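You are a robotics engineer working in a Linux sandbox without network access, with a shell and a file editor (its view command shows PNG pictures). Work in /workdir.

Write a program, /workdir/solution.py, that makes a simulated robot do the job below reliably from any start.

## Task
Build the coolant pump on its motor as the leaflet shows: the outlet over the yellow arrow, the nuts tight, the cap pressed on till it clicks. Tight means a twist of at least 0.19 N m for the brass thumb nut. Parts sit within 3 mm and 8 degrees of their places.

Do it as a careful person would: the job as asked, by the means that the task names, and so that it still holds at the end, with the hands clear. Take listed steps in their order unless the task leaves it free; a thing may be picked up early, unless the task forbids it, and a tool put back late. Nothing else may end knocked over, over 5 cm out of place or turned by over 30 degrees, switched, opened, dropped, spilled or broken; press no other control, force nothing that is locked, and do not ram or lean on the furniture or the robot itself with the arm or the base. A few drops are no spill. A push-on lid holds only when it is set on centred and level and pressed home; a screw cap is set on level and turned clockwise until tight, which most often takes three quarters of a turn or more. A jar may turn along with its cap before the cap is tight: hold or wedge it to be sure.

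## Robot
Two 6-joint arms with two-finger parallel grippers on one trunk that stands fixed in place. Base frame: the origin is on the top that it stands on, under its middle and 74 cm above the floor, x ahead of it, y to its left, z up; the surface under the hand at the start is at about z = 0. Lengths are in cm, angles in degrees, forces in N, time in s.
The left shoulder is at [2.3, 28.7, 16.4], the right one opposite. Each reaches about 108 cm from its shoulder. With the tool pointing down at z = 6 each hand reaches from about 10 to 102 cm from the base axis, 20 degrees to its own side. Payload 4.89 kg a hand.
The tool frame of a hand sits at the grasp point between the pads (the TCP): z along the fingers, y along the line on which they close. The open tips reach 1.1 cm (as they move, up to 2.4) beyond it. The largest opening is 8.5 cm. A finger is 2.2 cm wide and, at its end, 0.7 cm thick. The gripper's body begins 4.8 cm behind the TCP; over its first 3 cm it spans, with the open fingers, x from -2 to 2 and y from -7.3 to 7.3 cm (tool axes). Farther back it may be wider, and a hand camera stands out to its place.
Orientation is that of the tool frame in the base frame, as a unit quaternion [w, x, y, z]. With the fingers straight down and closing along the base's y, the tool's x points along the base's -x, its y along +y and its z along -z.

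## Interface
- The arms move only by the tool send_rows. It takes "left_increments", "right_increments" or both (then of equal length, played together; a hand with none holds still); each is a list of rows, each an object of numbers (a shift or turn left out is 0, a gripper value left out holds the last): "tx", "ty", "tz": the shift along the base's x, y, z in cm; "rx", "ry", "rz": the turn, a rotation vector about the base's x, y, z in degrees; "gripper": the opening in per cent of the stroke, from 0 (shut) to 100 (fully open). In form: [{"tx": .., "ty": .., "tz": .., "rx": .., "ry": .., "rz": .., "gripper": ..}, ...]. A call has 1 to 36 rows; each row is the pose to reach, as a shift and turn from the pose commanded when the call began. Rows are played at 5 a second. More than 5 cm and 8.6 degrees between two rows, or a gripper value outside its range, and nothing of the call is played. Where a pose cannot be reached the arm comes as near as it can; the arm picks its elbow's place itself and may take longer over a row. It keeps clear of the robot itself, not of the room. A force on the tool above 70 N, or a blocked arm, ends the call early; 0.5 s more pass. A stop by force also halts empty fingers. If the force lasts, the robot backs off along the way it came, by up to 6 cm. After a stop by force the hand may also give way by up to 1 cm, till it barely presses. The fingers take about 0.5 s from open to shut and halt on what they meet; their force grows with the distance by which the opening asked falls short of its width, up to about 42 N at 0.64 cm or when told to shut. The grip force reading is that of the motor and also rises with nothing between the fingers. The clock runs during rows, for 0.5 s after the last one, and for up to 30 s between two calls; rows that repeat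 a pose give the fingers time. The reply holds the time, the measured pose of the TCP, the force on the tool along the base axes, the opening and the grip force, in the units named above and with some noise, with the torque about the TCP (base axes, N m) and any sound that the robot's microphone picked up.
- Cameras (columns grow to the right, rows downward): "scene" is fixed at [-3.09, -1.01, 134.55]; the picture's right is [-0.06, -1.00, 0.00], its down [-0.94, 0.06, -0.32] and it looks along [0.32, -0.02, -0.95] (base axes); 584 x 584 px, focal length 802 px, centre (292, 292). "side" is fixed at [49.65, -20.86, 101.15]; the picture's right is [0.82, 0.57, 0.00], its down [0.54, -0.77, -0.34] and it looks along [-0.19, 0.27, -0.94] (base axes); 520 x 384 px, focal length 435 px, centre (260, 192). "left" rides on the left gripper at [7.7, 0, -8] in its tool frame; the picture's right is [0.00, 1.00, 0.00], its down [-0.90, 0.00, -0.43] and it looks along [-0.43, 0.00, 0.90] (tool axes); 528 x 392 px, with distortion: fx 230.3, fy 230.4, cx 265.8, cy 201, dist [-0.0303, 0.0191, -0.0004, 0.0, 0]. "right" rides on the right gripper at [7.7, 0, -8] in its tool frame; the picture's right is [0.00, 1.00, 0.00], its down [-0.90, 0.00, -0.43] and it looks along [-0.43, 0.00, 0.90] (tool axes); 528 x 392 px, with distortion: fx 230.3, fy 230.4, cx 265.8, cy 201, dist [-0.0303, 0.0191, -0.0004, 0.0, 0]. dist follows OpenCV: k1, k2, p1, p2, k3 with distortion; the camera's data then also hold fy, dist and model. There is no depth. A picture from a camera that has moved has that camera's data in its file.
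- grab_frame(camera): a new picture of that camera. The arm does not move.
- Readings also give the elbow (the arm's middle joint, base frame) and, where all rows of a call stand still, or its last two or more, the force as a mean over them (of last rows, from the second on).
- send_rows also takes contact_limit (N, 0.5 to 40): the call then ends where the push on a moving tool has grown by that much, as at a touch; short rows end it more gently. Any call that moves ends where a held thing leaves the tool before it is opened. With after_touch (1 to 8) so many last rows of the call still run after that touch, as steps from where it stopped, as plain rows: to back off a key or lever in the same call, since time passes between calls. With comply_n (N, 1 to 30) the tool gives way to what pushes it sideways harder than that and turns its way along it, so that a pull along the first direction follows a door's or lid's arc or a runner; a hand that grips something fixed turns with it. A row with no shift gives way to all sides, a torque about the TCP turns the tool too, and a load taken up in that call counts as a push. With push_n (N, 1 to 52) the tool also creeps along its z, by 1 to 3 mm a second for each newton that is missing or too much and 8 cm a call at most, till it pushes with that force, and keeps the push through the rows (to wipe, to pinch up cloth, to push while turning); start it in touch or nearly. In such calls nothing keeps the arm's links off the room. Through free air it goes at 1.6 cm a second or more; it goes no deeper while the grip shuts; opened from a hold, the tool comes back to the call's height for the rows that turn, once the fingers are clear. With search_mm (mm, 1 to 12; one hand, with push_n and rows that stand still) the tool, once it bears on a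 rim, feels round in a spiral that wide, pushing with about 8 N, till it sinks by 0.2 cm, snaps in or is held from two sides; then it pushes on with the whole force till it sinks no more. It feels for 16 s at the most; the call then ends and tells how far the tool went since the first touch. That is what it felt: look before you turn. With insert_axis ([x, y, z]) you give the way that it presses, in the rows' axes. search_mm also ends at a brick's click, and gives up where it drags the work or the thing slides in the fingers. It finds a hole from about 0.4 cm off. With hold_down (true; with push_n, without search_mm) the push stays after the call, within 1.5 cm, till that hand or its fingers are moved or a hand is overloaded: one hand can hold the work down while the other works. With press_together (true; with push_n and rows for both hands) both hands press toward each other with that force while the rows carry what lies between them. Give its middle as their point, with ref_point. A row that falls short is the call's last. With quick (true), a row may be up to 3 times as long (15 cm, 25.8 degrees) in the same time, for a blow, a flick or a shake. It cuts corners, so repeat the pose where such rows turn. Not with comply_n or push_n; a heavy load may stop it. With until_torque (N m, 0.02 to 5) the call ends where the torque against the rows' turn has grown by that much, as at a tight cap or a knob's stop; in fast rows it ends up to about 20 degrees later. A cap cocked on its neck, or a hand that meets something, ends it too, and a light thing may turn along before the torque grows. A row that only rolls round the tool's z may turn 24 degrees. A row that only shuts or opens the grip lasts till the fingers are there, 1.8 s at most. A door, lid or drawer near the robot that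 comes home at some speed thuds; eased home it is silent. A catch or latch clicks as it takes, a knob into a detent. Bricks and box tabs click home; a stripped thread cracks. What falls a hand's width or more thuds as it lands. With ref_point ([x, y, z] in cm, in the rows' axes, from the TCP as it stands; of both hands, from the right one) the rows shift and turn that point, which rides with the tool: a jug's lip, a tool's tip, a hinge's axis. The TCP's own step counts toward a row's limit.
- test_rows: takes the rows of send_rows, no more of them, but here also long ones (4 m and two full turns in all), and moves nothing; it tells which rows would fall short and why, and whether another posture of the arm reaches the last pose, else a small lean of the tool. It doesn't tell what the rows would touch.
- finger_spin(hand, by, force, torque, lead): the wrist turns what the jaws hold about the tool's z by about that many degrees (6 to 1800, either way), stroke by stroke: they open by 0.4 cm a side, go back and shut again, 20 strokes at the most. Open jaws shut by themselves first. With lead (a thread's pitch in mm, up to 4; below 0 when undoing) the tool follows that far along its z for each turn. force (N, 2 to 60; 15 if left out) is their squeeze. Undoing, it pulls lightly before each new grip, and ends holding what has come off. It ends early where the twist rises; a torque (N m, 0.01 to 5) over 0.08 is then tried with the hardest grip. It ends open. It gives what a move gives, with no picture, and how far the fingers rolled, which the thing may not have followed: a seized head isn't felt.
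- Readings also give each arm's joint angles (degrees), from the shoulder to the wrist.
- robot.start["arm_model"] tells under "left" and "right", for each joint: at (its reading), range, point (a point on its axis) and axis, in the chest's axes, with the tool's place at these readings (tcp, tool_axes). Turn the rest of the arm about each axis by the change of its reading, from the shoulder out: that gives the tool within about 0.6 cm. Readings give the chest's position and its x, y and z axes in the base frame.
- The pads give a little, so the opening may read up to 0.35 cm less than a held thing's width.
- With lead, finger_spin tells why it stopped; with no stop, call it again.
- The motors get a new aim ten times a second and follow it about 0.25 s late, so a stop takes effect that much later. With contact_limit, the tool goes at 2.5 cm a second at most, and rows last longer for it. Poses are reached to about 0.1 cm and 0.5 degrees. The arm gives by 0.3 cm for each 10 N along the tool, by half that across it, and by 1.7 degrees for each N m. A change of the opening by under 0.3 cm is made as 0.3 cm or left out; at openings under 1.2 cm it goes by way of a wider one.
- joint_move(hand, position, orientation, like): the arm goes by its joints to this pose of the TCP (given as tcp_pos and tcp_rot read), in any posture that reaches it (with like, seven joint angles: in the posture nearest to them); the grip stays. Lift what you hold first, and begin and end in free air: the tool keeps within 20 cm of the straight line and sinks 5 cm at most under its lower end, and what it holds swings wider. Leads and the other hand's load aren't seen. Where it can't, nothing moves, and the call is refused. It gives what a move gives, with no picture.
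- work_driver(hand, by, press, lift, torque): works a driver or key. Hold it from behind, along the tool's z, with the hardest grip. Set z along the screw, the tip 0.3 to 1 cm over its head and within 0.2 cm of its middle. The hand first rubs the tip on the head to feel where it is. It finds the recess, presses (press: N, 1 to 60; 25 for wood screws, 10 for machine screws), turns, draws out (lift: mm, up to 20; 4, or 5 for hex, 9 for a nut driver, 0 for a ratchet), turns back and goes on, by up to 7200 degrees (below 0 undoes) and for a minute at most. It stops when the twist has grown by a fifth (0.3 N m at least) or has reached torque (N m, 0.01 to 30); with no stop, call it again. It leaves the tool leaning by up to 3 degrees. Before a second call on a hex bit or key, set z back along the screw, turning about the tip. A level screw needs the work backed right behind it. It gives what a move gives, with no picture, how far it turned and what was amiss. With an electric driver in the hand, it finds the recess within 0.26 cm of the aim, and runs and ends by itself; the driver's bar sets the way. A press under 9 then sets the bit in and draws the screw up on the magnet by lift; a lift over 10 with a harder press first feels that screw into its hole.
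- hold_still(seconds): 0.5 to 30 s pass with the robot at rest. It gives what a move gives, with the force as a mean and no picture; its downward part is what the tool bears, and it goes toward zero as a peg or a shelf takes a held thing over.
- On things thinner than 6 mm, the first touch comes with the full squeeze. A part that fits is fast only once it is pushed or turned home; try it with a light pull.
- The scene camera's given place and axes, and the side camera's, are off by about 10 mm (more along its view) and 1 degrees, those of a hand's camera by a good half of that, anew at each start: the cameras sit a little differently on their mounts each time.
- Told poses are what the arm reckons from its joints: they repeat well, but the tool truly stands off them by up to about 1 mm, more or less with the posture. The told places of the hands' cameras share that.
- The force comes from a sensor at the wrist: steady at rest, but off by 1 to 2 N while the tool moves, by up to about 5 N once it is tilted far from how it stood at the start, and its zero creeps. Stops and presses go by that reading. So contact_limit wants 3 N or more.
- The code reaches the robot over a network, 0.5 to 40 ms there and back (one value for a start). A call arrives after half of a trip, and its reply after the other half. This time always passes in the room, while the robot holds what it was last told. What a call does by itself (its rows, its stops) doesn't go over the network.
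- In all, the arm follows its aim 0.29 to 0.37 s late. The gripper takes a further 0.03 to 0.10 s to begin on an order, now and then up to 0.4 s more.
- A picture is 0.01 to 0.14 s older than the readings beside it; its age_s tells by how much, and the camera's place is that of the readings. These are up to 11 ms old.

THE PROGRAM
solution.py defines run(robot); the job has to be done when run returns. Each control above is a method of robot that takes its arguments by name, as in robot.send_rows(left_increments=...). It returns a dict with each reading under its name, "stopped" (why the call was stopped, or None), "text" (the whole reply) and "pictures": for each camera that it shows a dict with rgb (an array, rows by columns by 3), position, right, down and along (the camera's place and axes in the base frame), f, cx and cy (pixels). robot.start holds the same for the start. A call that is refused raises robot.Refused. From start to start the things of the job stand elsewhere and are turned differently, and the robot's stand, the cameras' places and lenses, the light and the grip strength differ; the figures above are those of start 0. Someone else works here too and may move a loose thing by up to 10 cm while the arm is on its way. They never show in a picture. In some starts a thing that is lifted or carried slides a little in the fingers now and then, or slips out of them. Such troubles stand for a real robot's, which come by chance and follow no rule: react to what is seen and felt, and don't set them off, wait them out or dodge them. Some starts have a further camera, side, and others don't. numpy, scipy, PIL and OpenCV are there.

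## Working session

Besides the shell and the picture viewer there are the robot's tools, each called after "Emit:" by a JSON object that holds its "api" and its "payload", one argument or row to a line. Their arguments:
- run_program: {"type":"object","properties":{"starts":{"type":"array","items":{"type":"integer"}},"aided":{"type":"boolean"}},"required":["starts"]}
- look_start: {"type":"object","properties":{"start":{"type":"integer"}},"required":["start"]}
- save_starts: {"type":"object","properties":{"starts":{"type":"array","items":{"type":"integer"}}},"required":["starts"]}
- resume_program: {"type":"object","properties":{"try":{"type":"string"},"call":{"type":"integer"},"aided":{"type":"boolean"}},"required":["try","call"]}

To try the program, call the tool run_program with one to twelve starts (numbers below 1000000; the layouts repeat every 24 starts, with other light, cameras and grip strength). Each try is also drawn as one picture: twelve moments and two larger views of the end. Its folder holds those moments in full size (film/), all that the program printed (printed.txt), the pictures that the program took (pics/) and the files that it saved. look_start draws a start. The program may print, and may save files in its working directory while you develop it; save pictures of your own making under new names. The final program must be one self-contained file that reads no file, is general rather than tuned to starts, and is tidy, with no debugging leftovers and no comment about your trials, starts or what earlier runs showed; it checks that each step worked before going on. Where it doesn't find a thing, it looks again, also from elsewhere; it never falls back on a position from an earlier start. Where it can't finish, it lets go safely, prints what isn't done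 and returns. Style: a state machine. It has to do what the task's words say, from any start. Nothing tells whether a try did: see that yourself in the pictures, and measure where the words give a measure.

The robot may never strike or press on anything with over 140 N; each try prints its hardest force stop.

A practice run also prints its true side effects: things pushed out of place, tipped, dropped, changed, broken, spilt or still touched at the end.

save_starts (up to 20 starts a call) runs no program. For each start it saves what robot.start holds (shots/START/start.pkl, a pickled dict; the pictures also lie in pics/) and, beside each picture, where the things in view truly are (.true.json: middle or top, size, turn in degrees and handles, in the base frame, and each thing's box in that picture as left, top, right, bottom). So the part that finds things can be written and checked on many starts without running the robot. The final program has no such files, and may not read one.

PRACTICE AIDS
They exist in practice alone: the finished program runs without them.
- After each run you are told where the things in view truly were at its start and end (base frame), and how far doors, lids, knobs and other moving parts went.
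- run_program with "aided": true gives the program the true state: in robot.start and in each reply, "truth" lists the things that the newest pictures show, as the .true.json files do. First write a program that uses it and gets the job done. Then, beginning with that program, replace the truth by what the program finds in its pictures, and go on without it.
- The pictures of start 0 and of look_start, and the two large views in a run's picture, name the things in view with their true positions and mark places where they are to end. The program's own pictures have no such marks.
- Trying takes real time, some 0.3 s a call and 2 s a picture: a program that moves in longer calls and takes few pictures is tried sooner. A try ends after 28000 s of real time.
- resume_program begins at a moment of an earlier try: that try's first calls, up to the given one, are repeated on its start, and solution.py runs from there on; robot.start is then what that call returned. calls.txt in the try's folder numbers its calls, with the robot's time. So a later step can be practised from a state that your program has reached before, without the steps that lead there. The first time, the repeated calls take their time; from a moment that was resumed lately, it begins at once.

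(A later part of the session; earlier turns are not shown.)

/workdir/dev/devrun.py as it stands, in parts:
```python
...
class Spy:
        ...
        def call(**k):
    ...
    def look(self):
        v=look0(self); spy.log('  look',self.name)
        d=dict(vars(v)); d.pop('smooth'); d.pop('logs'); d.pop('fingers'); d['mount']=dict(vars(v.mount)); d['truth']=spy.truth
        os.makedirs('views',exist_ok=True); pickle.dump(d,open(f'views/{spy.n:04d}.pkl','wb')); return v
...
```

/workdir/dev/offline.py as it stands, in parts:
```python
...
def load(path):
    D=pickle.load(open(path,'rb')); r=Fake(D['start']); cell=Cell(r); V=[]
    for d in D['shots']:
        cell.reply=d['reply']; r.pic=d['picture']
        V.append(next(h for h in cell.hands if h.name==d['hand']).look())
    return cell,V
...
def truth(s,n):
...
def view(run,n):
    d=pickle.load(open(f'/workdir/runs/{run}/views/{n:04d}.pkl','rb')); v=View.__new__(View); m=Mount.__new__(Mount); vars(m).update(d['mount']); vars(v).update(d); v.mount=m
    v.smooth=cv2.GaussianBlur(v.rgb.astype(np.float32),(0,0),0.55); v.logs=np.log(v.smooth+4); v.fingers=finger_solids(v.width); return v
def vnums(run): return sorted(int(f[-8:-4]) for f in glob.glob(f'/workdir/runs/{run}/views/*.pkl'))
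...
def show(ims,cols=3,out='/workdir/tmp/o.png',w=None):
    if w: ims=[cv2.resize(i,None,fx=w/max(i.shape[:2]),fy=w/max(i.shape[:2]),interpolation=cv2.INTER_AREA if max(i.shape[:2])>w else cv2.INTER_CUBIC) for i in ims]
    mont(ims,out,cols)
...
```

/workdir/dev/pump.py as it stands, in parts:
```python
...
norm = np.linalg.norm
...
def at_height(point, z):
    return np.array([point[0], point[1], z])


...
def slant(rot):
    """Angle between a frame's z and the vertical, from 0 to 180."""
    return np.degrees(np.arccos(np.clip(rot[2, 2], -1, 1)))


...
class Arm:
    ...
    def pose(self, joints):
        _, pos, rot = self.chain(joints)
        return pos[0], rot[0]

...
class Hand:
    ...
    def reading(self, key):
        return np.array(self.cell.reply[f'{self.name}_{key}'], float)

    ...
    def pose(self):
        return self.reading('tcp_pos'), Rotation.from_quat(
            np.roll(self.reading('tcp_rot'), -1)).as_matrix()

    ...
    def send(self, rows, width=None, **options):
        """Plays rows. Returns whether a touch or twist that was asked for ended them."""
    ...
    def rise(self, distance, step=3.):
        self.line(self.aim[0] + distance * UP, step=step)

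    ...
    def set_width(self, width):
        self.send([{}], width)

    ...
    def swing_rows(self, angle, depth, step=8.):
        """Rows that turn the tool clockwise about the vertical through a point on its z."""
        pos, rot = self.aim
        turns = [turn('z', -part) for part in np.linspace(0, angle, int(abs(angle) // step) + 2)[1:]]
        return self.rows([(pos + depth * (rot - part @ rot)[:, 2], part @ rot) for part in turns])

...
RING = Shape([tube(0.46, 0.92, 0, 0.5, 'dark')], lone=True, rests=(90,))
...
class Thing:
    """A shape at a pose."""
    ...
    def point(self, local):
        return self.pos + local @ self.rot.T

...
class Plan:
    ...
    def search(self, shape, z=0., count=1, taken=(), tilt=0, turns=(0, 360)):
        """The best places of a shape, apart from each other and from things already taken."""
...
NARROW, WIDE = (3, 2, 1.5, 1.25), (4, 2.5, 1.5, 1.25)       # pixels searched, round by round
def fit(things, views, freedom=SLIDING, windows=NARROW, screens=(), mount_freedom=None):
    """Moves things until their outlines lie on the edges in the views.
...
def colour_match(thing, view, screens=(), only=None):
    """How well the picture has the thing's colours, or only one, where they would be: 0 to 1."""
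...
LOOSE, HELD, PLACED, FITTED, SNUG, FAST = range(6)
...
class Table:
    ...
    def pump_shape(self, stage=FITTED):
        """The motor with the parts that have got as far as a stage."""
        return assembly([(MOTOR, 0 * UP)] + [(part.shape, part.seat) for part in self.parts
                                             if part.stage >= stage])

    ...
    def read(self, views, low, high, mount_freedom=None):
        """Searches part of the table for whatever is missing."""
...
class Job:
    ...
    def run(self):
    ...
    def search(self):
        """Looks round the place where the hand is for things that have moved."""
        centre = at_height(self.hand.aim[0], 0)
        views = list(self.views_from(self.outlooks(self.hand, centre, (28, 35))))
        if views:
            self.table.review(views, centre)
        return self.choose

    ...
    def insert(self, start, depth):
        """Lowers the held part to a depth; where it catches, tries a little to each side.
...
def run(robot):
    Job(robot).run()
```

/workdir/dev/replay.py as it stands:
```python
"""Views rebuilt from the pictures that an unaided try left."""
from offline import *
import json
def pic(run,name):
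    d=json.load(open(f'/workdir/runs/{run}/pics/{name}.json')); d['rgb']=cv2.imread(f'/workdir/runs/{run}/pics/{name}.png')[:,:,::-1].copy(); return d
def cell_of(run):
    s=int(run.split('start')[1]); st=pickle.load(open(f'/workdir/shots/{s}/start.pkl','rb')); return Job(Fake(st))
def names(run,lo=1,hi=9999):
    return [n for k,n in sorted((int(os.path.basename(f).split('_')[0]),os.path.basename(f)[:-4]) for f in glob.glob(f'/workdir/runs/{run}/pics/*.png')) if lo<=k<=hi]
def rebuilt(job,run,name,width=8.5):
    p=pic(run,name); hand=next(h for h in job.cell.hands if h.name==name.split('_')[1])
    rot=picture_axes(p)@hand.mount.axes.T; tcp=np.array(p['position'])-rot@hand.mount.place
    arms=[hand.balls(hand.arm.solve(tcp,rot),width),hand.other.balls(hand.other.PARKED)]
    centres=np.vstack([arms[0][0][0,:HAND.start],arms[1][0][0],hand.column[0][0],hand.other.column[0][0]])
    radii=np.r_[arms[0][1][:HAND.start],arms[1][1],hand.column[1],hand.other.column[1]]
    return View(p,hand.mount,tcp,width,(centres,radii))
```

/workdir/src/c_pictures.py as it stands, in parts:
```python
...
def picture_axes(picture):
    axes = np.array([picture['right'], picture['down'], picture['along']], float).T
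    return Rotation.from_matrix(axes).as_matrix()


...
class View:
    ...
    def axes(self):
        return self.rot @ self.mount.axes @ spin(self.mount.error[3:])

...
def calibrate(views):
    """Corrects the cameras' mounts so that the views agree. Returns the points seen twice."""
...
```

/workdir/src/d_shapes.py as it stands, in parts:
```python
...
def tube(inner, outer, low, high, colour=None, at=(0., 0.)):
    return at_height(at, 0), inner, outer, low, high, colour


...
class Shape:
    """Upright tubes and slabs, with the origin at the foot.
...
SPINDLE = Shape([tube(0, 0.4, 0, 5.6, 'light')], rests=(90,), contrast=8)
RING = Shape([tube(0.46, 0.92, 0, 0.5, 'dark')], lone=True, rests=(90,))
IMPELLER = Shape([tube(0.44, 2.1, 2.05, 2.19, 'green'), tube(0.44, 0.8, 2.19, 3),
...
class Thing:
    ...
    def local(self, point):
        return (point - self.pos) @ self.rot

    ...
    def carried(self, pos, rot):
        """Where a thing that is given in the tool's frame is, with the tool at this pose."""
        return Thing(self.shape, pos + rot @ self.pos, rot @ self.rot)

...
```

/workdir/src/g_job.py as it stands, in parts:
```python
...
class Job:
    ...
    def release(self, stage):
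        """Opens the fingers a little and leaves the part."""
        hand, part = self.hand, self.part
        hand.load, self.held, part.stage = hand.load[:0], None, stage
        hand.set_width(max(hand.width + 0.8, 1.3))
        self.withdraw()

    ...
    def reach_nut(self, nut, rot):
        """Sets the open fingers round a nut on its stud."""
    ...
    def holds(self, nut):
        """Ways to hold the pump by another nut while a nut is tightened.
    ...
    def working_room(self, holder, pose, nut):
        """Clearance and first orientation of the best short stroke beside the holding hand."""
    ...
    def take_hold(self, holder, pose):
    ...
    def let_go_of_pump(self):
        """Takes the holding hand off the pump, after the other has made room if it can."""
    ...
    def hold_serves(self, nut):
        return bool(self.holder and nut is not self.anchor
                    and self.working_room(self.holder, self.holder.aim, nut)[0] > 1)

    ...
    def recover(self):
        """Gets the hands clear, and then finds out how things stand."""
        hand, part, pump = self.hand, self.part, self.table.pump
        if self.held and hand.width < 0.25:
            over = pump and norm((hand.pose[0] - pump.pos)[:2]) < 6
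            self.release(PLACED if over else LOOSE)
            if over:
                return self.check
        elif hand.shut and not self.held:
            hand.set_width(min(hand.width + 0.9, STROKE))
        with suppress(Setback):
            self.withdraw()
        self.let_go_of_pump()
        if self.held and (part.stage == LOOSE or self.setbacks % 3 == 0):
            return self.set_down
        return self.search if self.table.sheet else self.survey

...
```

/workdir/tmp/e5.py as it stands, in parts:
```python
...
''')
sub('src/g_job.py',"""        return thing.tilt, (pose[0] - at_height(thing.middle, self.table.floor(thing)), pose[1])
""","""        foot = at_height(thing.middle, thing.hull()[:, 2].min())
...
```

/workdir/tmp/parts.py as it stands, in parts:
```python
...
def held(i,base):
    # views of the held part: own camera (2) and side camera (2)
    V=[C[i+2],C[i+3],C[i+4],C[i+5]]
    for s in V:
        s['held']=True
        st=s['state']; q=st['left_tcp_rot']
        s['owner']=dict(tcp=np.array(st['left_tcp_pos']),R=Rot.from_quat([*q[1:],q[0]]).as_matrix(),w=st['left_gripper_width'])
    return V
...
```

Emit:
{"api": "run_program", "payload": {
  "starts": [128,129,130,131,132,133,134,135]
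}}

```text
start 128: the program ran to its end; ended at 958 s after 676 calls; force stops 0; side effects: none; picture: runs/042_start128/film.png
truly, at the start (base frame, cm): pump motor middle [23.2, -14.7, 8.9], turned 177.0 degrees; white rear casing middle [-3.9, -17.4, 2.1], turned -64.0 degrees; ceramic spindle middle [8.5, 5.7, 3.4], turned -45.0 degrees; carbon thrust ring middle [10.3, 1.1, 1.7], turned -45.0 degrees; carbon thrust ring middle [13.2, 4.0, 1.7], turned -45.0 degrees; green impeller middle [8.4, 19.0, 1.5], turned -33.0 degrees; red casing seal middle [16.3, -2.1, 1.6], turned -45.0 degrees; black front casing middle [32.5, -34.6, 2.3], turned -54.0 degrees; brass inlet strainer middle [7.9, -6.9, 1.1], turned 49.0 degrees; brass thumb nut middle [49.2, -52.6, 0.8], turned 177.0 degrees; brass thumb nut middle [39.0, -21.5, 0.8], turned -180.0 degrees; brass thumb nut middle [18.4, -24.6, 0.8], turned -35.0 degrees; orange inlet cap middle [54.7, -38.7, 0.9], turned -4.0 degrees; pump leaflet middle [48.2, -2.6, 13.3], turned -55.0 degrees
truly, at the end (base frame, cm): pump motor middle [23.2, -14.7, 8.9], turned 175.0 degrees; white rear casing middle [22.5, -14.2, 11.5], turned -115.0 degrees; ceramic spindle middle [22.5, -14.2, 12.7], turned -107.0 degrees; carbon thrust ring middle [22.4, -14.2, 14.4], turned -141.0 degrees; carbon thrust ring middle [22.5, -14.1, 10.9], turned -108.0 degrees; green impeller middle [22.4, -14.2, 12.7], turned -128.0 degrees; red casing seal middle [22.6, -14.2, 13.3], turned -111.0 degrees; black front casing middle [21.9, -15.2, 15.8], turned 175.0 degrees; brass inlet strainer middle [22.6, -14.1, 17.7], turned 29.0 degrees; brass thumb nut middle [18.9, -11.6, 16.8], turned -75.0 degrees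; brass thumb nut middle [26.7, -12.3, 16.8], turned 164.0 degrees; brass thumb nut middle [22.2, -18.6, 16.8], turned -60.0 degrees; orange inlet cap middle [22.6, -14.1, 18.2], turned -8.0 degrees; pump leaflet middle [48.2, -2.6, 13.3], turned -55.0 degrees; pump parts board middle [11.3, 2.8, 1.1], turned -45.0 degrees
Setback: stopped in row 1 (right hand): the held thing left the tool; the commanded pose is now the measured one.
The pump is built.

start 129: the program ran to its end; ended at 894 s after 613 calls; force stops 0; side effects: none; picture: runs/042_start129/film.png
truly, at the start (base frame, cm): pump motor middle [34.0, 19.8, 8.9], turned -179.0 degrees; white rear casing middle [13.5, 22.1, 2.1], turned 63.0 degrees; ceramic spindle middle [35.0, 43.0, 3.4], turned -90.0 degrees; carbon thrust ring middle [33.0, 38.5, 1.7], turned -90.0 degrees; carbon thrust ring middle [37.2, 38.5, 1.7], turned -90.0 degrees; green impeller middle [23.7, 51.6, 1.5], turned -175.0 degrees; red casing seal middle [35.0, 32.0, 1.6], turned -90.0 degrees; black front casing middle [18.4, -2.3, 2.3], turned -71.0 degrees; brass inlet strainer middle [43.1, 43.1, 1.1], turned -60.0 degrees; brass thumb nut middle [18.4, -13.6, 0.8], turned 28.0 degrees; brass thumb nut middle [47.7, 8.5, 0.8], turned 142.0 degrees; brass thumb nut middle [45.4, 13.1, 0.8], turned -89.0 degrees; orange inlet cap middle [29.5, 0.0, 0.9], turned 29.0 degrees; pump leaflet middle [61.8, 20.5, 13.3], turned -91.0 degrees
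truly, at the end (base frame, cm): pump motor middle [33.9, 19.9, 8.9], turned 179.0 degrees; white rear casing middle [33.2, 20.5, 11.5], turned 76.0 degrees; carbon thrust ring middle [33.2, 20.6, 14.4], turned -92.0 degrees; carbon thrust ring middle [33.2, 20.6, 10.9], turned -154.0 degrees; green impeller middle [33.2, 20.6, 12.7], turned 166.0 degrees; red casing seal middle [33.3, 20.5, 13.3], turned -121.0 degrees; black front casing middle [32.6, 19.4, 15.8], turned 179.0 degrees; brass inlet strainer middle [33.3, 20.5, 17.7], turned -91.0 degrees; brass thumb nut middle [29.4, 22.8, 16.8], turned 60.0 degrees; brass thumb nut middle [33.2, 15.9, 16.8], turned 109.0 degrees; brass thumb nut middle [37.2, 22.6, 16.8], turned -86.0 degrees; orange inlet cap middle [33.3, 20.5, 18.2], turned 57.0 degrees; pump leaflet middle [61.8, 20.5, 13.3], turned -91.0 degrees; pump parts board middle [35.0, 39.0, 1.1], turned -90.0 degrees
The pump is built.

start 130: the program ran to its end; ended at 988 s after 721 calls; force stops 0; side effects: none; picture: runs/042_start130/film.png
truly, at the start (base frame, cm): pump motor middle [24.5, 25.9, 8.9], turned 88.0 degrees; white rear casing middle [12.6, 17.0, 2.1], turned 92.0 degrees; ceramic spindle middle [35.0, 43.0, 3.4], turned -90.0 degrees; carbon thrust ring middle [33.0, 38.5, 1.7], turned -90.0 degrees; carbon thrust ring middle [37.2, 38.5, 1.7], turned -90.0 degrees; green impeller middle [24.7, 12.8, 1.5], turned 166.0 degrees; red casing seal middle [35.0, 32.0, 1.6], turned -90.0 degrees; black front casing middle [19.1, -2.4, 2.3], turned -177.0 degrees; brass inlet strainer middle [41.2, 24.4, 1.1], turned 10.0 degrees; brass thumb nut middle [27.7, -1.8, 0.8], turned 93.0 degrees; brass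 thumb nut middle [28.6, 5.5, 0.8], turned -123.0 degrees; brass thumb nut middle [44.9, 1.2, 0.8], turned -49.0 degrees; orange inlet cap middle [30.8, -10.5, 0.9], turned -16.0 degrees; pump parts board middle [35.0, 39.0, 1.1], turned -90.0 degrees; pump leaflet middle [60.6, 27.4, 13.3], turned -85.0 degrees
truly, at the end (base frame, cm): pump motor middle [24.4, 25.9, 8.9], turned 87.0 degrees; white rear casing middle [24.9, 26.5, 11.5], turned 13.0 degrees; ceramic spindle middle [24.8, 26.5, 12.7], turned -90.0 degrees; carbon thrust ring middle [24.8, 26.5, 14.4], turned -43.0 degrees; carbon thrust ring middle [24.8, 26.4, 10.9], turned -116.0 degrees; green impeller middle [24.8, 26.5, 12.7], turned 146.0 degrees; red casing seal middle [24.8, 26.5, 13.3], turned -93.0 degrees; black front casing middle [23.8, 27.2, 15.8], turned 87.0 degrees; brass inlet strainer middle [24.9, 26.5, 17.7], turned -9.0 degrees; brass thumb nut middle [27.0, 22.5, 16.8], turned 94.0 degrees; brass thumb nut middle [27.4, 30.3, 16.8], turned -125.0 degrees; brass thumb nut middle [20.5, 26.7, 16.8], turned -69.0 degrees; orange inlet cap middle [24.9, 26.5, 18.2], turned 40.0 degrees; pump parts board middle [35.0, 39.0, 1.1], turned -90.0 degrees; pump leaflet middle [60.6, 27.4, 13.3], turned -85.0 degrees
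Setback: the cap is not between the fingers.
The pump is built.

start 131: the program ran to its end; ended at 976 s after 697 calls; force stops 0; side effects: none; picture: runs/042_start131/film.png
truly, at the start (base frame, cm): pump motor middle [44.3, -20.5, 8.9], turned -79.0 degrees; white rear casing middle [28.3, 26.5, 2.1], turned 99.0 degrees; ceramic spindle middle [41.5, 19.9, 3.4], turned -75.0 degrees; carbon thrust ring middle [40.8, 15.1, 1.7], turned -75.0 degrees; carbon thrust ring middle [44.8, 16.2, 1.7], turned -75.0 degrees; green impeller middle [23.0, 8.0, 1.5], turned -6.0 degrees; red casing seal middle [44.4, 9.3, 1.6], turned -75.0 degrees; black front casing middle [44.2, -36.5, 2.3], turned -105.0 degrees; brass inlet strainer middle [29.9, 1.0, 1.1], turned 121.0 degrees; brass thumb nut middle [31.4, -6.6, 0.8], turned 178.0 degrees; brass thumb nut middle [28.8, -27.1, 0.8], turned -22.0 degrees; brass thumb nut middle [44.5, -6.3, 0.8], turned -115.0 degrees; orange inlet cap middle [21.8, -17.7, 0.9], turned -91.0 degrees; pump leaflet middle [62.5, 8.7, 13.3], turned -87.0 degrees; pump parts board middle [42.6, 16.1, 1.1], turned -75.0 degrees
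truly, at the end (base frame, cm): pump motor middle [44.2, -20.6, 8.9], turned -81.0 degrees; white rear casing middle [43.8, -21.2, 11.5], turned 48.0 degrees; ceramic spindle middle [43.8, -21.1, 12.7], turned 129.0 degrees; carbon thrust ring middle [43.7, -21.1, 14.4], turned -142.0 degrees; carbon thrust ring middle [43.7, -21.2, 10.9], turned -101.0 degrees; green impeller middle [43.7, -21.1, 12.7], turned -12.0 degrees; red casing seal middle [43.8, -21.2, 13.3], turned -128.0 degrees; black front casing middle [45.0, -21.6, 15.8], turned -81.0 degrees; brass inlet strainer middle [43.9, -21.2, 17.7], turned 54.0 degrees; brass thumb nut middle [41.0, -17.7, 16.8], turned 153.0 degrees; brass thumb nut middle [42.2, -25.4, 16.8], turned -32.0 degrees; brass thumb nut middle [48.2, -20.6, 16.8], turned -176.0 degrees; orange inlet cap middle [43.8, -21.2, 18.2], turned -51.0 degrees; pump leaflet middle [62.5, 8.7, 13.3], turned -87.0 degrees
Setback: the impeller is not between the fingers.
Setback: the upper thrust ring is not between the fingers.
Setback: the left arm fell short.
The pump is built.

start 132: the program ran to its end; ended at 995 s after 670 calls; force stops 0; side effects: none; picture: runs/042_start132/film.png
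truly, at the start (base frame, cm): pump motor middle [30.5, -10.1, 8.9], turned -31.0 degrees; white rear casing middle [12.0, -15.3, 2.1], turned 82.0 degrees; ceramic spindle middle [12.4, 12.4, 3.4], turned -44.0 degrees; carbon thrust ring middle [14.2, 7.8, 1.7], turned -44.0 degrees; carbon thrust ring middle [17.1, 10.8, 1.7], turned -44.0 degrees; green impeller middle [17.2, -25.4, 1.5], turned 108.0 degrees; red casing seal middle [20.3, 4.7, 1.6], turned -44.0 degrees; black front casing middle [28.1, -40.9, 2.3], turned 16.0 degrees; brass inlet strainer middle [30.7, 3.9, 1.1], turned 104.0 degrees; brass thumb nut middle [50.0, -18.6, 0.8], turned 112.0 degrees; brass thumb nut middle [44.0, -42.5, 0.8], turned 5.0 degrees; brass thumb nut middle [44.5, -17.0, 0.8], turned -177.0 degrees; orange inlet cap middle [36.5, -0.1, 0.9], turned 143.0 degrees; pump leaflet middle [50.6, 7.0, 13.3], turned -43.0 degrees
truly, at the end (base frame, cm): pump motor middle [30.6, -10.2, 8.9], turned -32.0 degrees; white rear casing middle [30.7, -11.0, 11.5], turned 50.0 degrees; carbon thrust ring middle [30.6, -11.0, 14.4], turned -89.0 degrees; carbon thrust ring middle [30.7, -11.0, 10.9], turned 5.0 degrees; green impeller middle [30.6, -11.0, 12.7], turned 73.0 degrees; red casing seal middle [30.7, -11.0, 13.3], turned -76.0 degrees; black front casing middle [32.0, -10.3, 15.8], turned -33.0 degrees; brass inlet strainer middle [30.8, -10.9, 17.7], turned 87.0 degrees; brass thumb nut middle [33.2, -7.1, 16.8], turned 82.0 degrees; brass thumb nut middle [26.3, -10.7, 16.8], turned 62.0 degrees; brass thumb nut middle [32.9, -14.9, 16.8], turned -169.0 degrees; orange inlet cap middle [30.9, -10.9, 18.2], turned 123.0 degrees; pump leaflet middle [50.6, 7.0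, 13.3], turned -43.0 degrees; pump parts board middle [15.2, 9.6, 1.1], turned -44.0 degrees
Setback: the front casing is not between the fingers.
The pump is built.

start 133: the program ran to its end; ended at 858 s after 606 calls; force stops 0; side effects: none; picture: runs/042_start133/film.png
truly, at the start (base frame, cm): pump motor middle [21.7, 12.1, 8.9], turned -32.0 degrees; white rear casing middle [43.9, 29.0, 2.1], turned -146.0 degrees; ceramic spindle middle [30.1, 35.8, 3.4], turned -91.0 degrees; carbon thrust ring middle [28.0, 31.4, 1.7], turned -91.0 degrees; carbon thrust ring middle [32.2, 31.3, 1.7], turned -91.0 degrees; green impeller middle [17.7, 32.1, 1.5], turned -3.0 degrees; red casing seal middle [29.8, 24.8, 1.6], turned -91.0 degrees; black front casing middle [22.7, -13.8, 2.3], turned 29.0 degrees; brass inlet strainer middle [34.9, 16.9, 1.1], turned 156.0 degrees; brass thumb nut middle [45.6, 7.9, 0.8], turned 86.0 degrees; brass thumb nut middle [36.0, 0.2, 0.8], turned 50.0 degrees; brass thumb nut middle [38.4, 5.7, 0.8], turned -18.0 degrees; orange inlet cap middle [37.0, -28.2, 0.9], turned 92.0 degrees; pump leaflet middle [62.5, -1.7, 13.3], turned -91.0 degrees
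truly, at the end (base frame, cm): pump motor middle [22.0, 11.8, 8.9], turned -38.0 degrees; white rear casing middle [22.1, 11.0, 11.5], turned -139.0 degrees; red casing seal middle [22.1, 11.0, 13.3], turned -99.0 degrees; black front casing middle [23.3, 11.5, 15.8], turned -38.0 degrees; brass inlet strainer middle [22.2, 11.0, 17.7], turned 101.0 degrees; brass thumb nut middle [25.0, 14.6, 16.8], turned 52.0 degrees; brass thumb nut middle [23.9, 6.9, 16.8], turned 47.0 degrees; brass thumb nut middle [17.7, 11.7, 16.8], turned -2.0 degrees; orange inlet cap middle [22.2, 11.0, 18.2], turned 143.0 degrees; pump parts board middle [30.0, 31.8, 1.1], turned -91.0 degrees
The pump is built.

start 134: the program ran to its end; ended at 930 s after 635 calls; force stops 0; side effects: none; picture: runs/042_start134/film.png
truly, at the start (base frame, cm): pump motor middle [7.1, -14.6, 8.9], turned 146.0 degrees; white rear casing middle [42.9, -29.9, 2.1], turned 68.0 degrees; ceramic spindle middle [27.7, 15.9, 3.4], turned -102.0 degrees; carbon thrust ring middle [24.9, 11.9, 1.7], turned -102.0 degrees; carbon thrust ring middle [29.0, 11.0, 1.7], turned -102.0 degrees; green impeller middle [27.8, -20.1, 1.5], turned 99.0 degrees; red casing seal middle [25.5, 5.1, 1.6], turned -102.0 degrees; black front casing middle [18.2, -31.8, 2.3], turned 148.0 degrees; brass inlet strainer middle [40.5, 22.8, 1.1], turned -24.0 degrees; brass thumb nut middle [34.8, -15.0, 0.8], turned -44.0 degrees; brass thumb nut middle [35.9, -36.5, 0.8], turned 76.0 degrees; brass thumb nut middle [36.1, -3.3, 0.8], turned -105.0 degrees; orange inlet cap middle [26.8, -44.0, 0.9], turned 166.0 degrees; pump parts board middle [26.9, 11.9, 1.1], turned -102.0 degrees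; pump leaflet middle [63.2, -25.0, 13.3], turned -80.0 degrees
truly, at the end (base frame, cm): pump motor middle [7.1, -14.6, 8.9], turned 144.0 degrees; white rear casing middle [7.0, -13.9, 11.5], turned 62.0 degrees; ceramic spindle middle [7.1, -13.9, 12.7], turned -36.0 degrees; carbon thrust ring middle [7.1, -14.0, 14.4], turned -172.0 degrees; carbon thrust ring middle [7.0, -13.9, 10.9], turned -118.0 degrees; green impeller middle [7.1, -14.0, 12.7], turned 154.0 degrees; red casing seal middle [7.0, -13.9, 13.3], turned -95.0 degrees; black front casing middle [5.8, -14.5, 15.8], turned 144.0 degrees; brass inlet strainer middle [7.0, -13.9, 17.7], turned -52.0 degrees; brass thumb nut middle [11.4, -14.4, 16.8], turned -77.0 degrees; brass thumb nut middle [4.3, -17.5, 16.8], turned 19.0 degrees; brass thumb nut middle [5.1, -9.8, 16.8], turned -155.0 degrees; orange inlet cap middle [7.0, -13.9, 18.2], turned -144.0 degrees
The pump is built.

start 135: the program ran to its end; ended at 999 s after 701 calls; force stops 0; side effects: none; picture: runs/042_start135/film.png
truly, at the start (base frame, cm): pump motor middle [16.7, 4.5, 8.9], turned 85.0 degrees; white rear casing middle [18.1, -8.2, 2.1], turned -28.0 degrees; ceramic spindle middle [36.7, 16.5, 3.4], turned -81.0 degrees; carbon thrust ring middle [35.4, 11.8, 1.7], turned -81.0 degrees; carbon thrust ring middle [39.5, 12.4, 1.7], turned -81.0 degrees; green impeller middle [21.1, 28.6, 1.5], turned 12.0 degrees; red casing seal middle [38.3, 5.7, 1.6], turned -81.0 degrees; black front casing middle [41.2, -9.4, 2.3], turned 33.0 degrees; brass inlet strainer middle [54.7, 32.7, 1.1], turned 43.0 degrees; brass thumb nut middle [30.5, -5.0, 0.8], turned 14.0 degrees; brass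 thumb nut middle [45.0, -23.2, 0.8], turned -120.0 degrees; brass thumb nut middle [47.6, 10.0, 0.8], turned 104.0 degrees; orange inlet cap middle [35.4, -21.5, 0.9], turned 175.0 degrees; pump leaflet middle [63.0, -11.3, 13.3], turned -86.0 degrees; pump parts board middle [37.3, 12.6, 1.1], turned -81.0 degrees
truly, at the end (base frame, cm): pump motor middle [16.3, 4.3, 8.9], turned 75.0 degrees; white rear casing middle [16.9, 4.8, 11.5], turned 2.0 degrees; ceramic spindle middle [17.0, 4.8, 12.7], turned -77.0 degrees; carbon thrust ring middle [17.0, 4.8, 14.4], turned -93.0 degrees; carbon thrust ring middle [17.0, 4.8, 10.9], turned 168.0 degrees; green impeller middle [17.0, 4.8, 12.7], turned 0.0 degrees; red casing seal middle [16.9, 4.8, 13.3], turned -58.0 degrees; black front casing middle [16.0, 5.6, 15.8], turned 75.0 degrees; brass inlet strainer middle [16.9, 4.7, 17.7], turned 31.0 degrees; brass thumb nut middle [20.1, 8.0, 16.8], turned -8.0 degrees; brass thumb nut middle [12.6, 6.0, 16.8], turned -101.0 degrees; brass thumb nut middle [18.1, 0.5, 16.8], turned 48.0 degrees; orange inlet cap middle [16.9, 4.7, 18.2], turned -140.0 degrees; pump parts board middle [37.3, 12.6, 1.1], turned -81.0 degrees
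Setback: the thumb nut 1 is not between the fingers.
Setback: stopped in row 4 (right hand): the held thing left the tool; the commanded pose is now the measured one.
The pump is built.
```

```bash
cd /workdir; python3 - <<'E'
import sys; sys.path.insert(0,'/workdir/dev')
from replay import *
def poses(run,lo,hi):
    job=cell_of('x_start'+str(int(run.split('start')[1])%24))
    for n in names(run,lo,hi):
        p=pic(run,n); hand=next(h for h in job.cell.hands if h.name==n.split('_')[1])
        rot=picture_axes(p)@hand.mount.axes.T; tcp=np.array(p['position'])-rot@hand.mount.place
        yield n,tcp,round(180-slant(rot))
print(*[f'{n[:5]} {t[0]:.0f},{t[1]:.0f},{t[2]:.0f}/{a}' for n,t,a in poses('042_start131',200,310)],sep=' | ')
print(*[f'{n[:5]} {t[0]:.0f},{t[1]:.0f},{t[2]:.0f}' for n,t,a in poses('042_start133',90,260) if 23<t[2]<24],sep=' | ')
E
```

```text
200_r 17,8,11/0 | 204_r 16,8,11/12 | 207_r 16,8,4/12 | 210_r 16,8,9/12 | 214_r 44,-21,24/12 | 217_r 43,-21,20/12 | 227_r 44,-21,23/12 | 230_r 41,15,11/0 | 233_r 41,15,4/0 | 238_r 41,15,28/0 | 242_r 41,15,28/0 | 246_r 41,15,28/0 | 250_r 41,15,28/0 | 253_r 41,15,11/0 | 258_r 41,15,11/0 | 262_r 41,15,11/0 | 266_r 41,15,11/0 | 269_r 41,15,4/0 | 273_r 41,15,9/0 | 277_r 44,-21,22/0 | 280_r 44,-21,19/0 | 287_r 44,-21,23/0 | 291_r 47,10,11/0 | 294_r 47,10,4/0 | 297_r 47,10,9/1 | 300_r 46,-23,22/1 | 304_r 46,-23,17/1
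103_r 22,11,23 | 131_r 22,11,23 | 160_r 22,11,23 | 173_r 22,11,24 | 187_r 22,11,23 | 213_r 22,11,23 | 237_r 24,11,23 | 253_r 22,11,24
```

View /workdir/runs/042_start133/film.png

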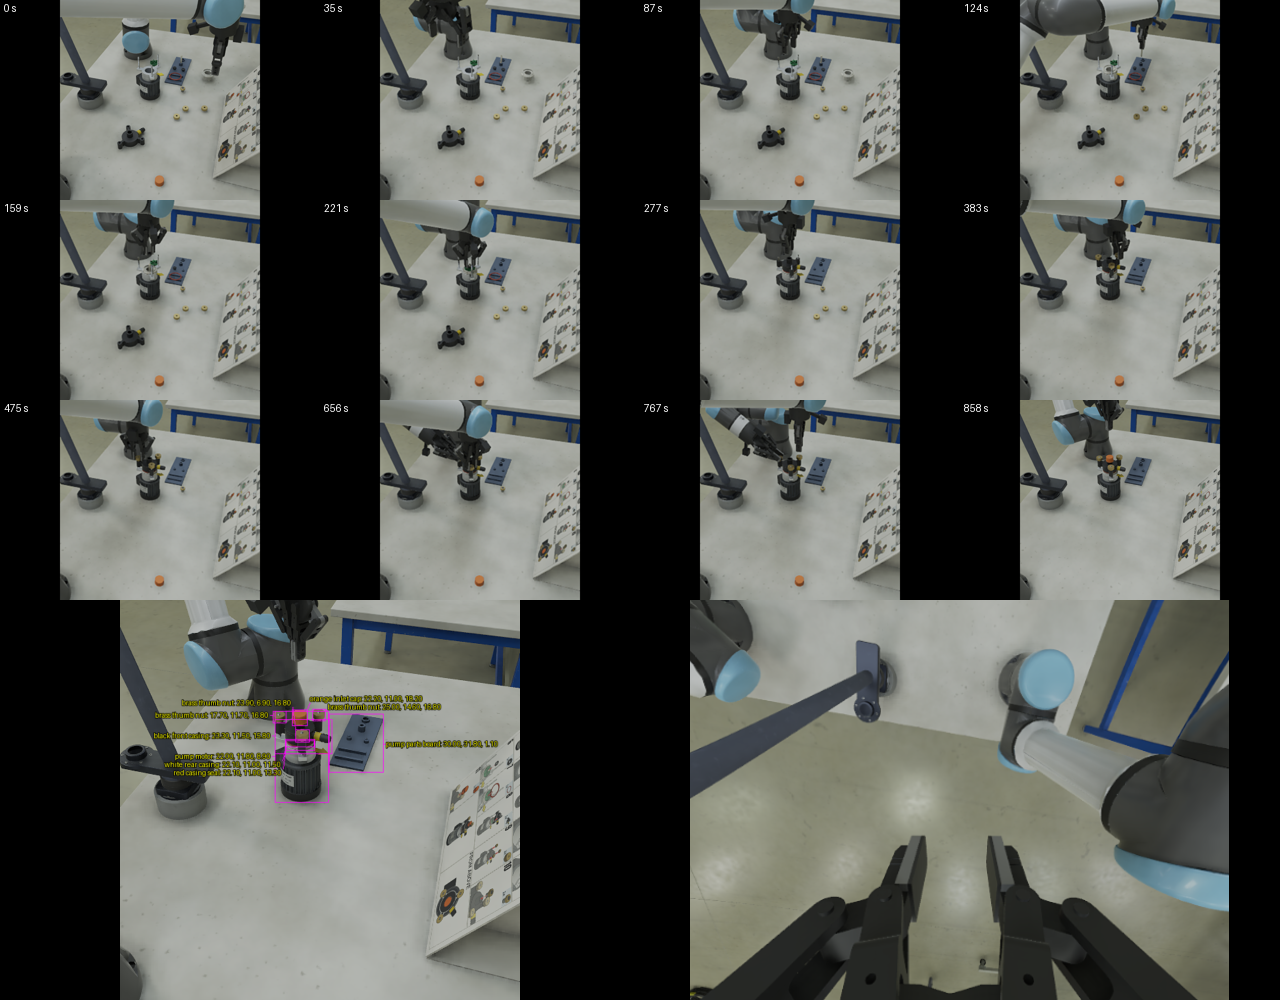

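```bash
cd /workdir; python3 - <<'E'
import sys; sys.path.insert(0,'/workdir/dev')
from replay import *
def c(run,n,y=90): return cv2.resize(cv2.imread(f'runs/{run}/pics/{n}_right.png')[y:y+180,176:356],None,fx=1.4,fy=1.4)
show([c('042_start133',n) for n in (131,160,187,213,237)]+[c('042_start131',230,60),c('042_start131',233,150),c('042_start131',269,150)],4)
E
grep -v "test_rows\|grab" runs/042_start131/calls.txt | awk '{d=$2-p; p=$2; if(d>9) printf "%s:%s(%.0f) ",$1,$2,d}'; ls runs/042_start131/pics | grep png | sed -n '60,200p' | sed 's/.png//; s/_\(.\).*/\1/' | tr '\n' ' '
```

```text
45:69.1(31) 253r 258r 262r 266r 269r 273r 277r 280r 287r 291r 294r 297r 300r 304r 313r 316r 319r 323r 326r 329r 338r 342r 345r 348r 351r 354r 362r 365r 368r 371r 374r 377r 385r 388r 391r 394r 397r 401r 410r 414r 420r 423r 426r 430r 433r 441r 446r 449r 453r 456r 459r 467r 474r 478r 481r 484r 488r 495r 507r 518r 530l 540r 551r 572r 578l 596l 614l 621r 639l 643l 647l 651l 656l 659l 662l 668l 672l 675l 686l 689l 692l 697l 700l 703l 713l 716l 729l 733l 737l 740l 
```

View /workdir/tmp/o.png

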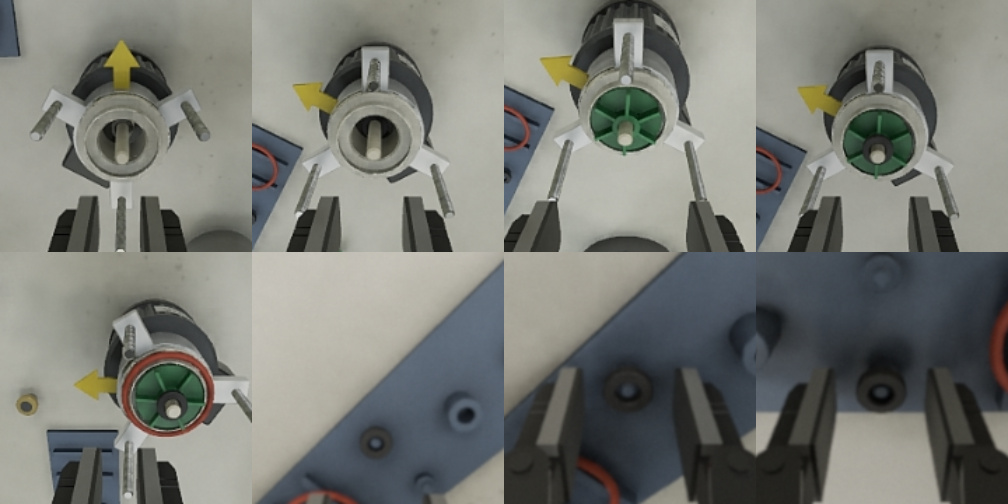

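```bash
cd /workdir; cat > tmp/t6.py <<'E'
import sys; sys.path.insert(0,'/workdir/dev')
from replay import *
import re
run='042_start131'; job=cell_of('x_start11'); V=[rebuilt(job,run,n) for n in names(run,1,50)]; calibrate(V)
for n in ('233_right','269_right'):
    v=rebuilt(job,run,n,3.2)
    for c in (16,12,10,8):
        RING.contrast=c; best=(0,0)
        for dx in (-.2,0,.2):
            for dy in (-.2,0,.2):
                t=Thing(RING,at_height(v.tcp,1.4)+[dx,dy,0]); s,=fit([t],[v],windows=WIDE); best=max(best,(s,colour_match(t,v)))
        print(n,c,np.round(best,2))
# ring present / absent on the pump
out={16:([],[]),10:([],[])}
for f in sorted(glob.glob('runs/03[5-9]*/ck/*_check.pkl')+glob.glob('runs/041*/ck/*_check.pkl')):
    run=f.split('/')[1]; n=int(os.path.basename(f)[:4])
    try:
        import devrun; u=devrun.Un(open(f,'rb')); d=u.load()
    except Exception: continue
    name=d['part'].name; t=d['table']
    if name not in('spindle','lower thrust ring','impeller','upper thrust ring'): continue
    k=min([m for m in vnums(run) if m>n],default=None)
    if k is None: continue
    v=view(run,k); ring=t.parts[2 if name in('spindle','lower thrust ring') else 4]
    d['part'].stage=FITTED; ring.stage=LOOSE; t.pump.shape=t.pump_shape(); fit([t.pump],[v],windows=WIDE)
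    for c in out:
        RING.contrast=c; th=Thing(RING,t.pump.point(ring.seat),t.pump.rot)
        s,=fit([th],[v],np.array([.04,.04,.1,.5,.5,2]),screens=[t.pump]); cm=colour_match(th,v,[t.pump])
        out[c]['ring' in name].append((name[0],s,cm))
for c,(a,p) in out.items():
    ok=lambda s,cm:s>.6 or s>.25 and cm>.3
    for lab,L in (('absent',a),('present',p)):
        for k in sorted({x[0] for x in L}):
            M=[x[1:] for x in L if x[0]==k]; print(c,lab,k,len(M),'accepted',sum(ok(*m) for m in M),np.percentile(M,[0,50,100],axis=0).T.round(2).tolist())
E
timeout 550 python3 tmp/t6.py
```

```text
233_right 16 [0.19 1.  ]
233_right 12 [0.27 1.  ]
233_right 10 [0.32 1.  ]
233_right 8 [0.38 1.  ]
269_right 16 [0.59 1.  ]
269_right 12 [0.61 1.  ]
269_right 10 [0.61 1.  ]
269_right 8 [0.62 1.  ]
16 absent i 29 accepted 0 [[0.11, 0.22, 0.43], [0.0, 0.0, 0.06]]
16 absent s 29 accepted 7 [[0.04, 0.19, 0.4], [0.6, 1.0, 1.0]]
16 present l 29 accepted 28 [[0.04, 0.43, 0.91], [0.0, 1.0, 1.0]]
16 present u 29 accepted 27 [[0.12, 0.52, 0.74], [0.53, 1.0, 1.0]]
10 absent i 29 accepted 0 [[0.12, 0.25, 0.45], [0.0, 0.0, 0.06]]
10 absent s 29 accepted 10 [[0.05, 0.21, 0.42], [0.6, 1.0, 1.0]]
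10 present l 29 accepted 28 [[0.04, 0.47, 0.91], [0.0, 1.0, 1.0]]
10 present u 29 accepted 28 [[0.16, 0.63, 0.82], [0.53, 1.0, 1.0]]
```

```bash
cd /workdir; python3 - <<'E'
import glob,re
import numpy as np
n=0
for f in sorted(glob.glob('runs/*/log.txt')):
    L=open(f).read().splitlines(); pump=None; state=''
    for i,l in enumerate(L):
        m=re.search(r'fit PUMP .*? \[(\S+) (\S+) ',l)
        if m and ' q ' in l and float(re.search(r' q (\S+)',l)[1])>.4: pump=np.array([float(m[1]),float(m[2])])
        if 'STATE' in l: state=' '.join(l.split()[3:6])
        if 'SETBACK' in l and ('left the tool' in l or 'not in the fingers' in l) and pump is not None:
            k=next(x for x in L[i::-1] if ' > ' in x); p=[float(x) for x in re.search(r'\[(\S+) (\S+) (\S+)\] F',k).groups()]
            print(f[5:8],state[:14],f'd{np.hypot(*(pump-p[:2])):.0f} z{p[2]:.0f}',end=' | ')
E
```

```text
025 place spindle  d51 z12 | 025 place spindle  d26 z12 | 027 pick thumb nut d34 z8 | 027 pick thumb nut d31 z8 | 029 place strainer d19 z18 | 029 place impeller d21 z24 | 029 place thumb nu d39 z20 | 030 set_upright st d22 z7 | 031 pick impeller  d24 z9 | 031 pick thumb nut d23 z8 | 031 pick lower thr d23 z7 | 032 place cap righ d14 z14 | 032 place lower th d24 z9 | 034 pick thumb nut d17 z8 | 034 place thumb nu d19 z17 | 034 place thumb nu d14 z25 | 035 pick thumb nut d40 z8 | 035 pick impeller  d12 z9 | 036 pick thumb nut d37 z8 | 036 pick front cas d21 z10 | 036 tighten strain d4 z19 | 036 tighten strain d4 z19 | 036 place cap left d20 z14 | 036 place spindle  d0 z27 | 036 place spindle  d0 z27 | 036 place spindle  d0 z28 | 037 pick impeller  d33 z9 | 037 place impeller d10 z23 | 037 pick impeller  d19 z9 | 037 pick strainer  d11 z9 | 037 set_down strai d13 z5 | 037 place lower th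 d6 z25 | 037 place cap left d17 z18 | 041 pick rear casi d43 z10 | 
```

```bash
cd /workdir; cat > tmp/e1.py <<'E'
def sub(p,old,new):
    s=open(p).read(); assert s.count(old)==1,(p,old); open(p,'w').write(s.replace(old,new))
sub('src/g_job.py','''            over = pump and norm((hand.pose[0] - pump.pos)[:2]) < 6
            self.release(PLACED if over else LOOSE)
            if over:
''','''            over_seat = pump and norm(pump.local(self.held.carried(*hand.pose).pos)[:2]
                                      - part.seat[:2]) < 2
            self.release(PLACED if over_seat else LOOSE)
            if over_seat:
''')
sub('src/d_shapes.py',"RING = Shape([tube(0.46, 0.92, 0, 0.5, 'dark')], lone=True, rests=(90,))","RING = Shape([tube(0.46, 0.92, 0, 0.5, 'dark')], lone=True, rests=(90,), contrast=10)")
E
python3 tmp/e1.py; sh dev/build.sh; ls runs/041_start7/ck | tail -3; tail -2 runs/041_start7/calls.txt; grep "note tight" runs/041_start7/log.txt | cut -c1-60
cat > solution.py <<'E'
import sys; sys.path.insert(0,'/workdir/dev')
import devrun, pump as P, numpy as np
def body(job,spy):
    job.hand.rise(3)
    for nut in job.table.nuts:
        if not job.hold_serves(nut):
            job.let_go_of_pump()
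            m,holder,pose,job.anchor=max(job.holds(nut),key=lambda h:h[0]); job.take_hold(holder,pose)
        job.reach_nut(nut,job.working_room(job.holder,job.holder.aim,nut)[1]); hand=job.hand
        def yaw():
            hand.look(); T=spy.truth['things'] if isinstance(spy.truth,dict) else spy.truth
            p=job.table.pump.point(nut.seat); n=min((t for t in T if 'nut' in t['name']),key=lambda t:np.linalg.norm(np.array(t['centre'])[:2]-p[:2]))
            m=[t for t in T if t['name']=='pump motor']
            return n['yaw']-(m[0]['yaw'] if m else np.nan)
        y0=yaw(); job.cell.call('hold_still',seconds=.5); t0=hand.reading('ft_torque')[2]; hand.set_width(0); o=[]
        for k in range(12):
            hand.send(hand.swing_rows(2.,job.KNURL)); job.cell.call('hold_still',seconds=.5)
            o.append(f"{hand.reading('ft_torque')[2]-t0:.2f}/{yaw()-y0:.0f}")
        print(nut.name,f"grip {hand.reading('grasp_force'):.0f}",*o)
        hand.set_width(3.3); hand.rise(4)
def run(robot): devrun.run(robot,'041_start7/ck/*_press_cap',body)
E
```

```text
0730_check.pkl
0731_choose.pkl
0731_press_cap.pkl
730 992.5 s send_rows
731 992.5 s grab_frame
 579  798.5   note tight thumb nut 1 1 0
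 593  816.6   note tight thumb nut 3 2 0
 626  868.5   note tight thumb nut 2 3 0
 637  880.8   note tight thumb nut 3 1 0
 663  920.7   note tight thumb nut 1 1 0
```

Emit:
{"api": "resume_program", "payload": {
  "try": "041_start7",
  "call": 731,
  "aided": true
}}

```text
start 7: the program ran to its end; ended at 1173 s after 184 calls; force stops 0; side effects: pump nut2 is still touched; picture: runs/043_start7/film.png
truly, at the start (base frame, cm): pump motor middle [20.3, -10.1, 8.9], turned 170.0 degrees; white rear casing middle [6.7, -14.2, 2.1], turned 137.0 degrees; ceramic spindle middle [7.2, 11.5, 3.4], turned -50.0 degrees; carbon thrust ring middle [8.6, 6.8, 1.7], turned -50.0 degrees; carbon thrust ring middle [11.8, 9.5, 1.7], turned -50.0 degrees; green impeller middle [9.8, 25.9, 1.5], turned -3.0 degrees; red casing seal middle [14.3, 3.1, 1.6], turned -50.0 degrees; black front casing middle [14.5, -28.9, 2.3], turned 114.0 degrees; brass inlet strainer middle [28.8, 16.9, 1.1], turned -36.0 degrees; brass thumb nut middle [56.3, -22.6, 0.8], turned 91.0 degrees; brass thumb nut middle [33.5, -20.0, 0.8], turned 2.0 degrees; brass thumb nut middle [28.8, -2.0, 0.8], turned -5.0 degrees; orange inlet cap middle [34.1, -6.7, 0.9], turned -15.0 degrees; pump leaflet middle [55.3, 0.7, 13.3], turned -47.0 degrees
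truly, at the end (base frame, cm): pump motor middle [20.9, -10.0, 8.9], turned 171.0 degrees; white rear casing middle [20.3, -9.4, 11.5], turned -100.0 degrees; ceramic spindle middle [20.3, -9.4, 12.7], turned -37.0 degrees; carbon thrust ring middle [20.3, -9.5, 14.4], turned -142.0 degrees; carbon thrust ring middle [20.3, -9.5, 10.9], turned -85.0 degrees; green impeller middle [20.3, -9.5, 12.7], turned -32.0 degrees; red casing seal middle [20.4, -9.4, 13.3], turned -2.0 degrees; black front casing middle [19.6, -10.4, 15.8], turned 170.0 degrees; brass inlet strainer middle [20.4, -9.4, 17.7], turned -63.0 degrees; brass thumb nut middle [16.9, -6.5, 16.8], turned 129.0 degrees; brass thumb nut middle [24.6, -7.8, 16.8], turned 11.0 degrees; brass thumb nut middle [19.6, -13.8, 16.8], turned -40.0 degrees; orange inlet cap middle [20.4, -9.5, 18.3], turned 35.0 degrees; pump parts board middle [9.8, 8.5, 1.1], turned -50.0 degrees; pump leaflet middle [55.3, 0.7, 13.3], turned -47.0 degrees
thumb nut 1 grip 36 0.08/0 0.01/0 -0.01/0 0.07/0 0.09/0 0.17/0 0.26/-1 0.33/-1 0.32/-1 0.23/-2 0.18/-2 0.25/-3
thumb nut 2 grip 37 0.10/0 0.16/-1 0.15/-1 0.12/-1 -0.02/-1 0.09/-1 0.05/-1 -0.04/-1 0.00/-1 -0.16/-1 -0.04/-1 0.20/-1
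thumb nut 3 grip 36 0.02/0 0.11/0 0.00/0 0.05/0 0.08/0 -0.08/0 -0.10/0 -0.15/0 -0.06/0 0.23/-1 0.17/-1 0.06/-2
```

```bash
cd /workdir; python3 - <<'E'
import glob,re
for f in sorted(glob.glob('runs/037*/log.txt')+glob.glob('runs/039*/log.txt')+glob.glob('runs/041*/log.txt')):
    L=[l for l in open(f).read().splitlines() if ' > ' in l or 'note tight' in l]; o={}
    tz=lambda l:float(re.search(r' Tz (\S+)',l)[1])
    for i,l in enumerate(L):
        if 'note tight' in l:
            k=max(j for j in range(i) if 'until_torque' in L[j]); n=l.split()[6]; base=tz(L[k+3])
            o.setdefault(n,[]).append(f"{l.split()[7]}:"+','.join(f'{100*(tz(L[j])-base):.0f}' for j in (k-1,k,k+1,k+2)))
    if o: print(f[5:-8].replace('_start','/'),'g',re.search(r' g (\d+)',L[k])[1],' | '.join(' '.join(v) for v in o.values()))
E
```

```text
037/74 g 37 1:0,-16,0,31 1:5,-9,4,45 | 3:1,-15,-4,26 1:-3,-21,4,33 | 5:0,-12,2,33
037/75 g 43 9:-1,-6,-2,34 1:2,-28,-8,34 | 1:1,-14,-9,55 1:1,-17,-10,47 | 6:3,-18,1,26
037/76 g 32 1:-11,-18,-6,24 1:2,2,10,25 | 5:0,-16,-7,30 2:-7,-25,-23,39 | 6:0,-13,-3,31 1:4,0,4,35
037/77 g 30 1:-4,10,8,25 2:6,4,20,30 1:16,-2,0,30 | 3:5,-20,-4,24 2:-4,-19,-7,34 5:2,5,11,32 | 3:-1,-4,0,32 1:11,-7,-1,21 1:-7,-17,0,41
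037/81 g 25 1:-1,-13,-4,27 1:-2,-3,-4,29 | 3:2,-13,-9,33 2:0,-12,-3,32 | 4:-1,-25,-19,37 1:-3,-22,-14,33
037/92 g 32 1:7,-10,5,34 1:0,-4,-1,32 | 4:-3,-25,-13,31 1:-7,-19,-6,43 | 3:5,-21,-12,40
037/93 g 34 1:1,-22,-4,38 1:2,-7,-5,36 | 2:2,-19,16,27 1:7,-23,17,34 | 3:-21,-28,-9,48
037/95 g 22 1:3,-10,2,26 1:-8,-3,-5,28 1:-2,-4,0,24 | 3:1,-5,5,23 2:-1,-1,4,32 | 3:1,-10,-3,34 1:-5,-18,-10,28
039/123 g 20 1:-12,-6,5,23 1:3,-11,-8,22 | 2:-2,-12,-7,22 1:-5,-16,-4,26 | 2:0,-2,3,22
039/126 g 36 1:-3,-30,-10,32 1:-8,-3,10,38 | 2:5,-21,-9,34 1:6,-26,-15,39 | 3:-5,-26,-5,32
041/17 g 30 3:-6,-10,-9,34 1:6,-14,-10,36 | 1:4,-2,2,28 1:3,-21,2,40 | 2:-2,-1,-2,30
041/6 g 39 1:3,-29,-2,35 1:-10,-23,2,49 | 2:-1,-23,-5,34 1:9,-18,-3,37 | 4:-6,-17,-13,51
041/7 g 36 1:3,-26,-8,35 1:11,-19,-16,37 | 2:0,-17,-1,37 1:-3,-34,-13,45 | 3:-11,-28,-8,37
```

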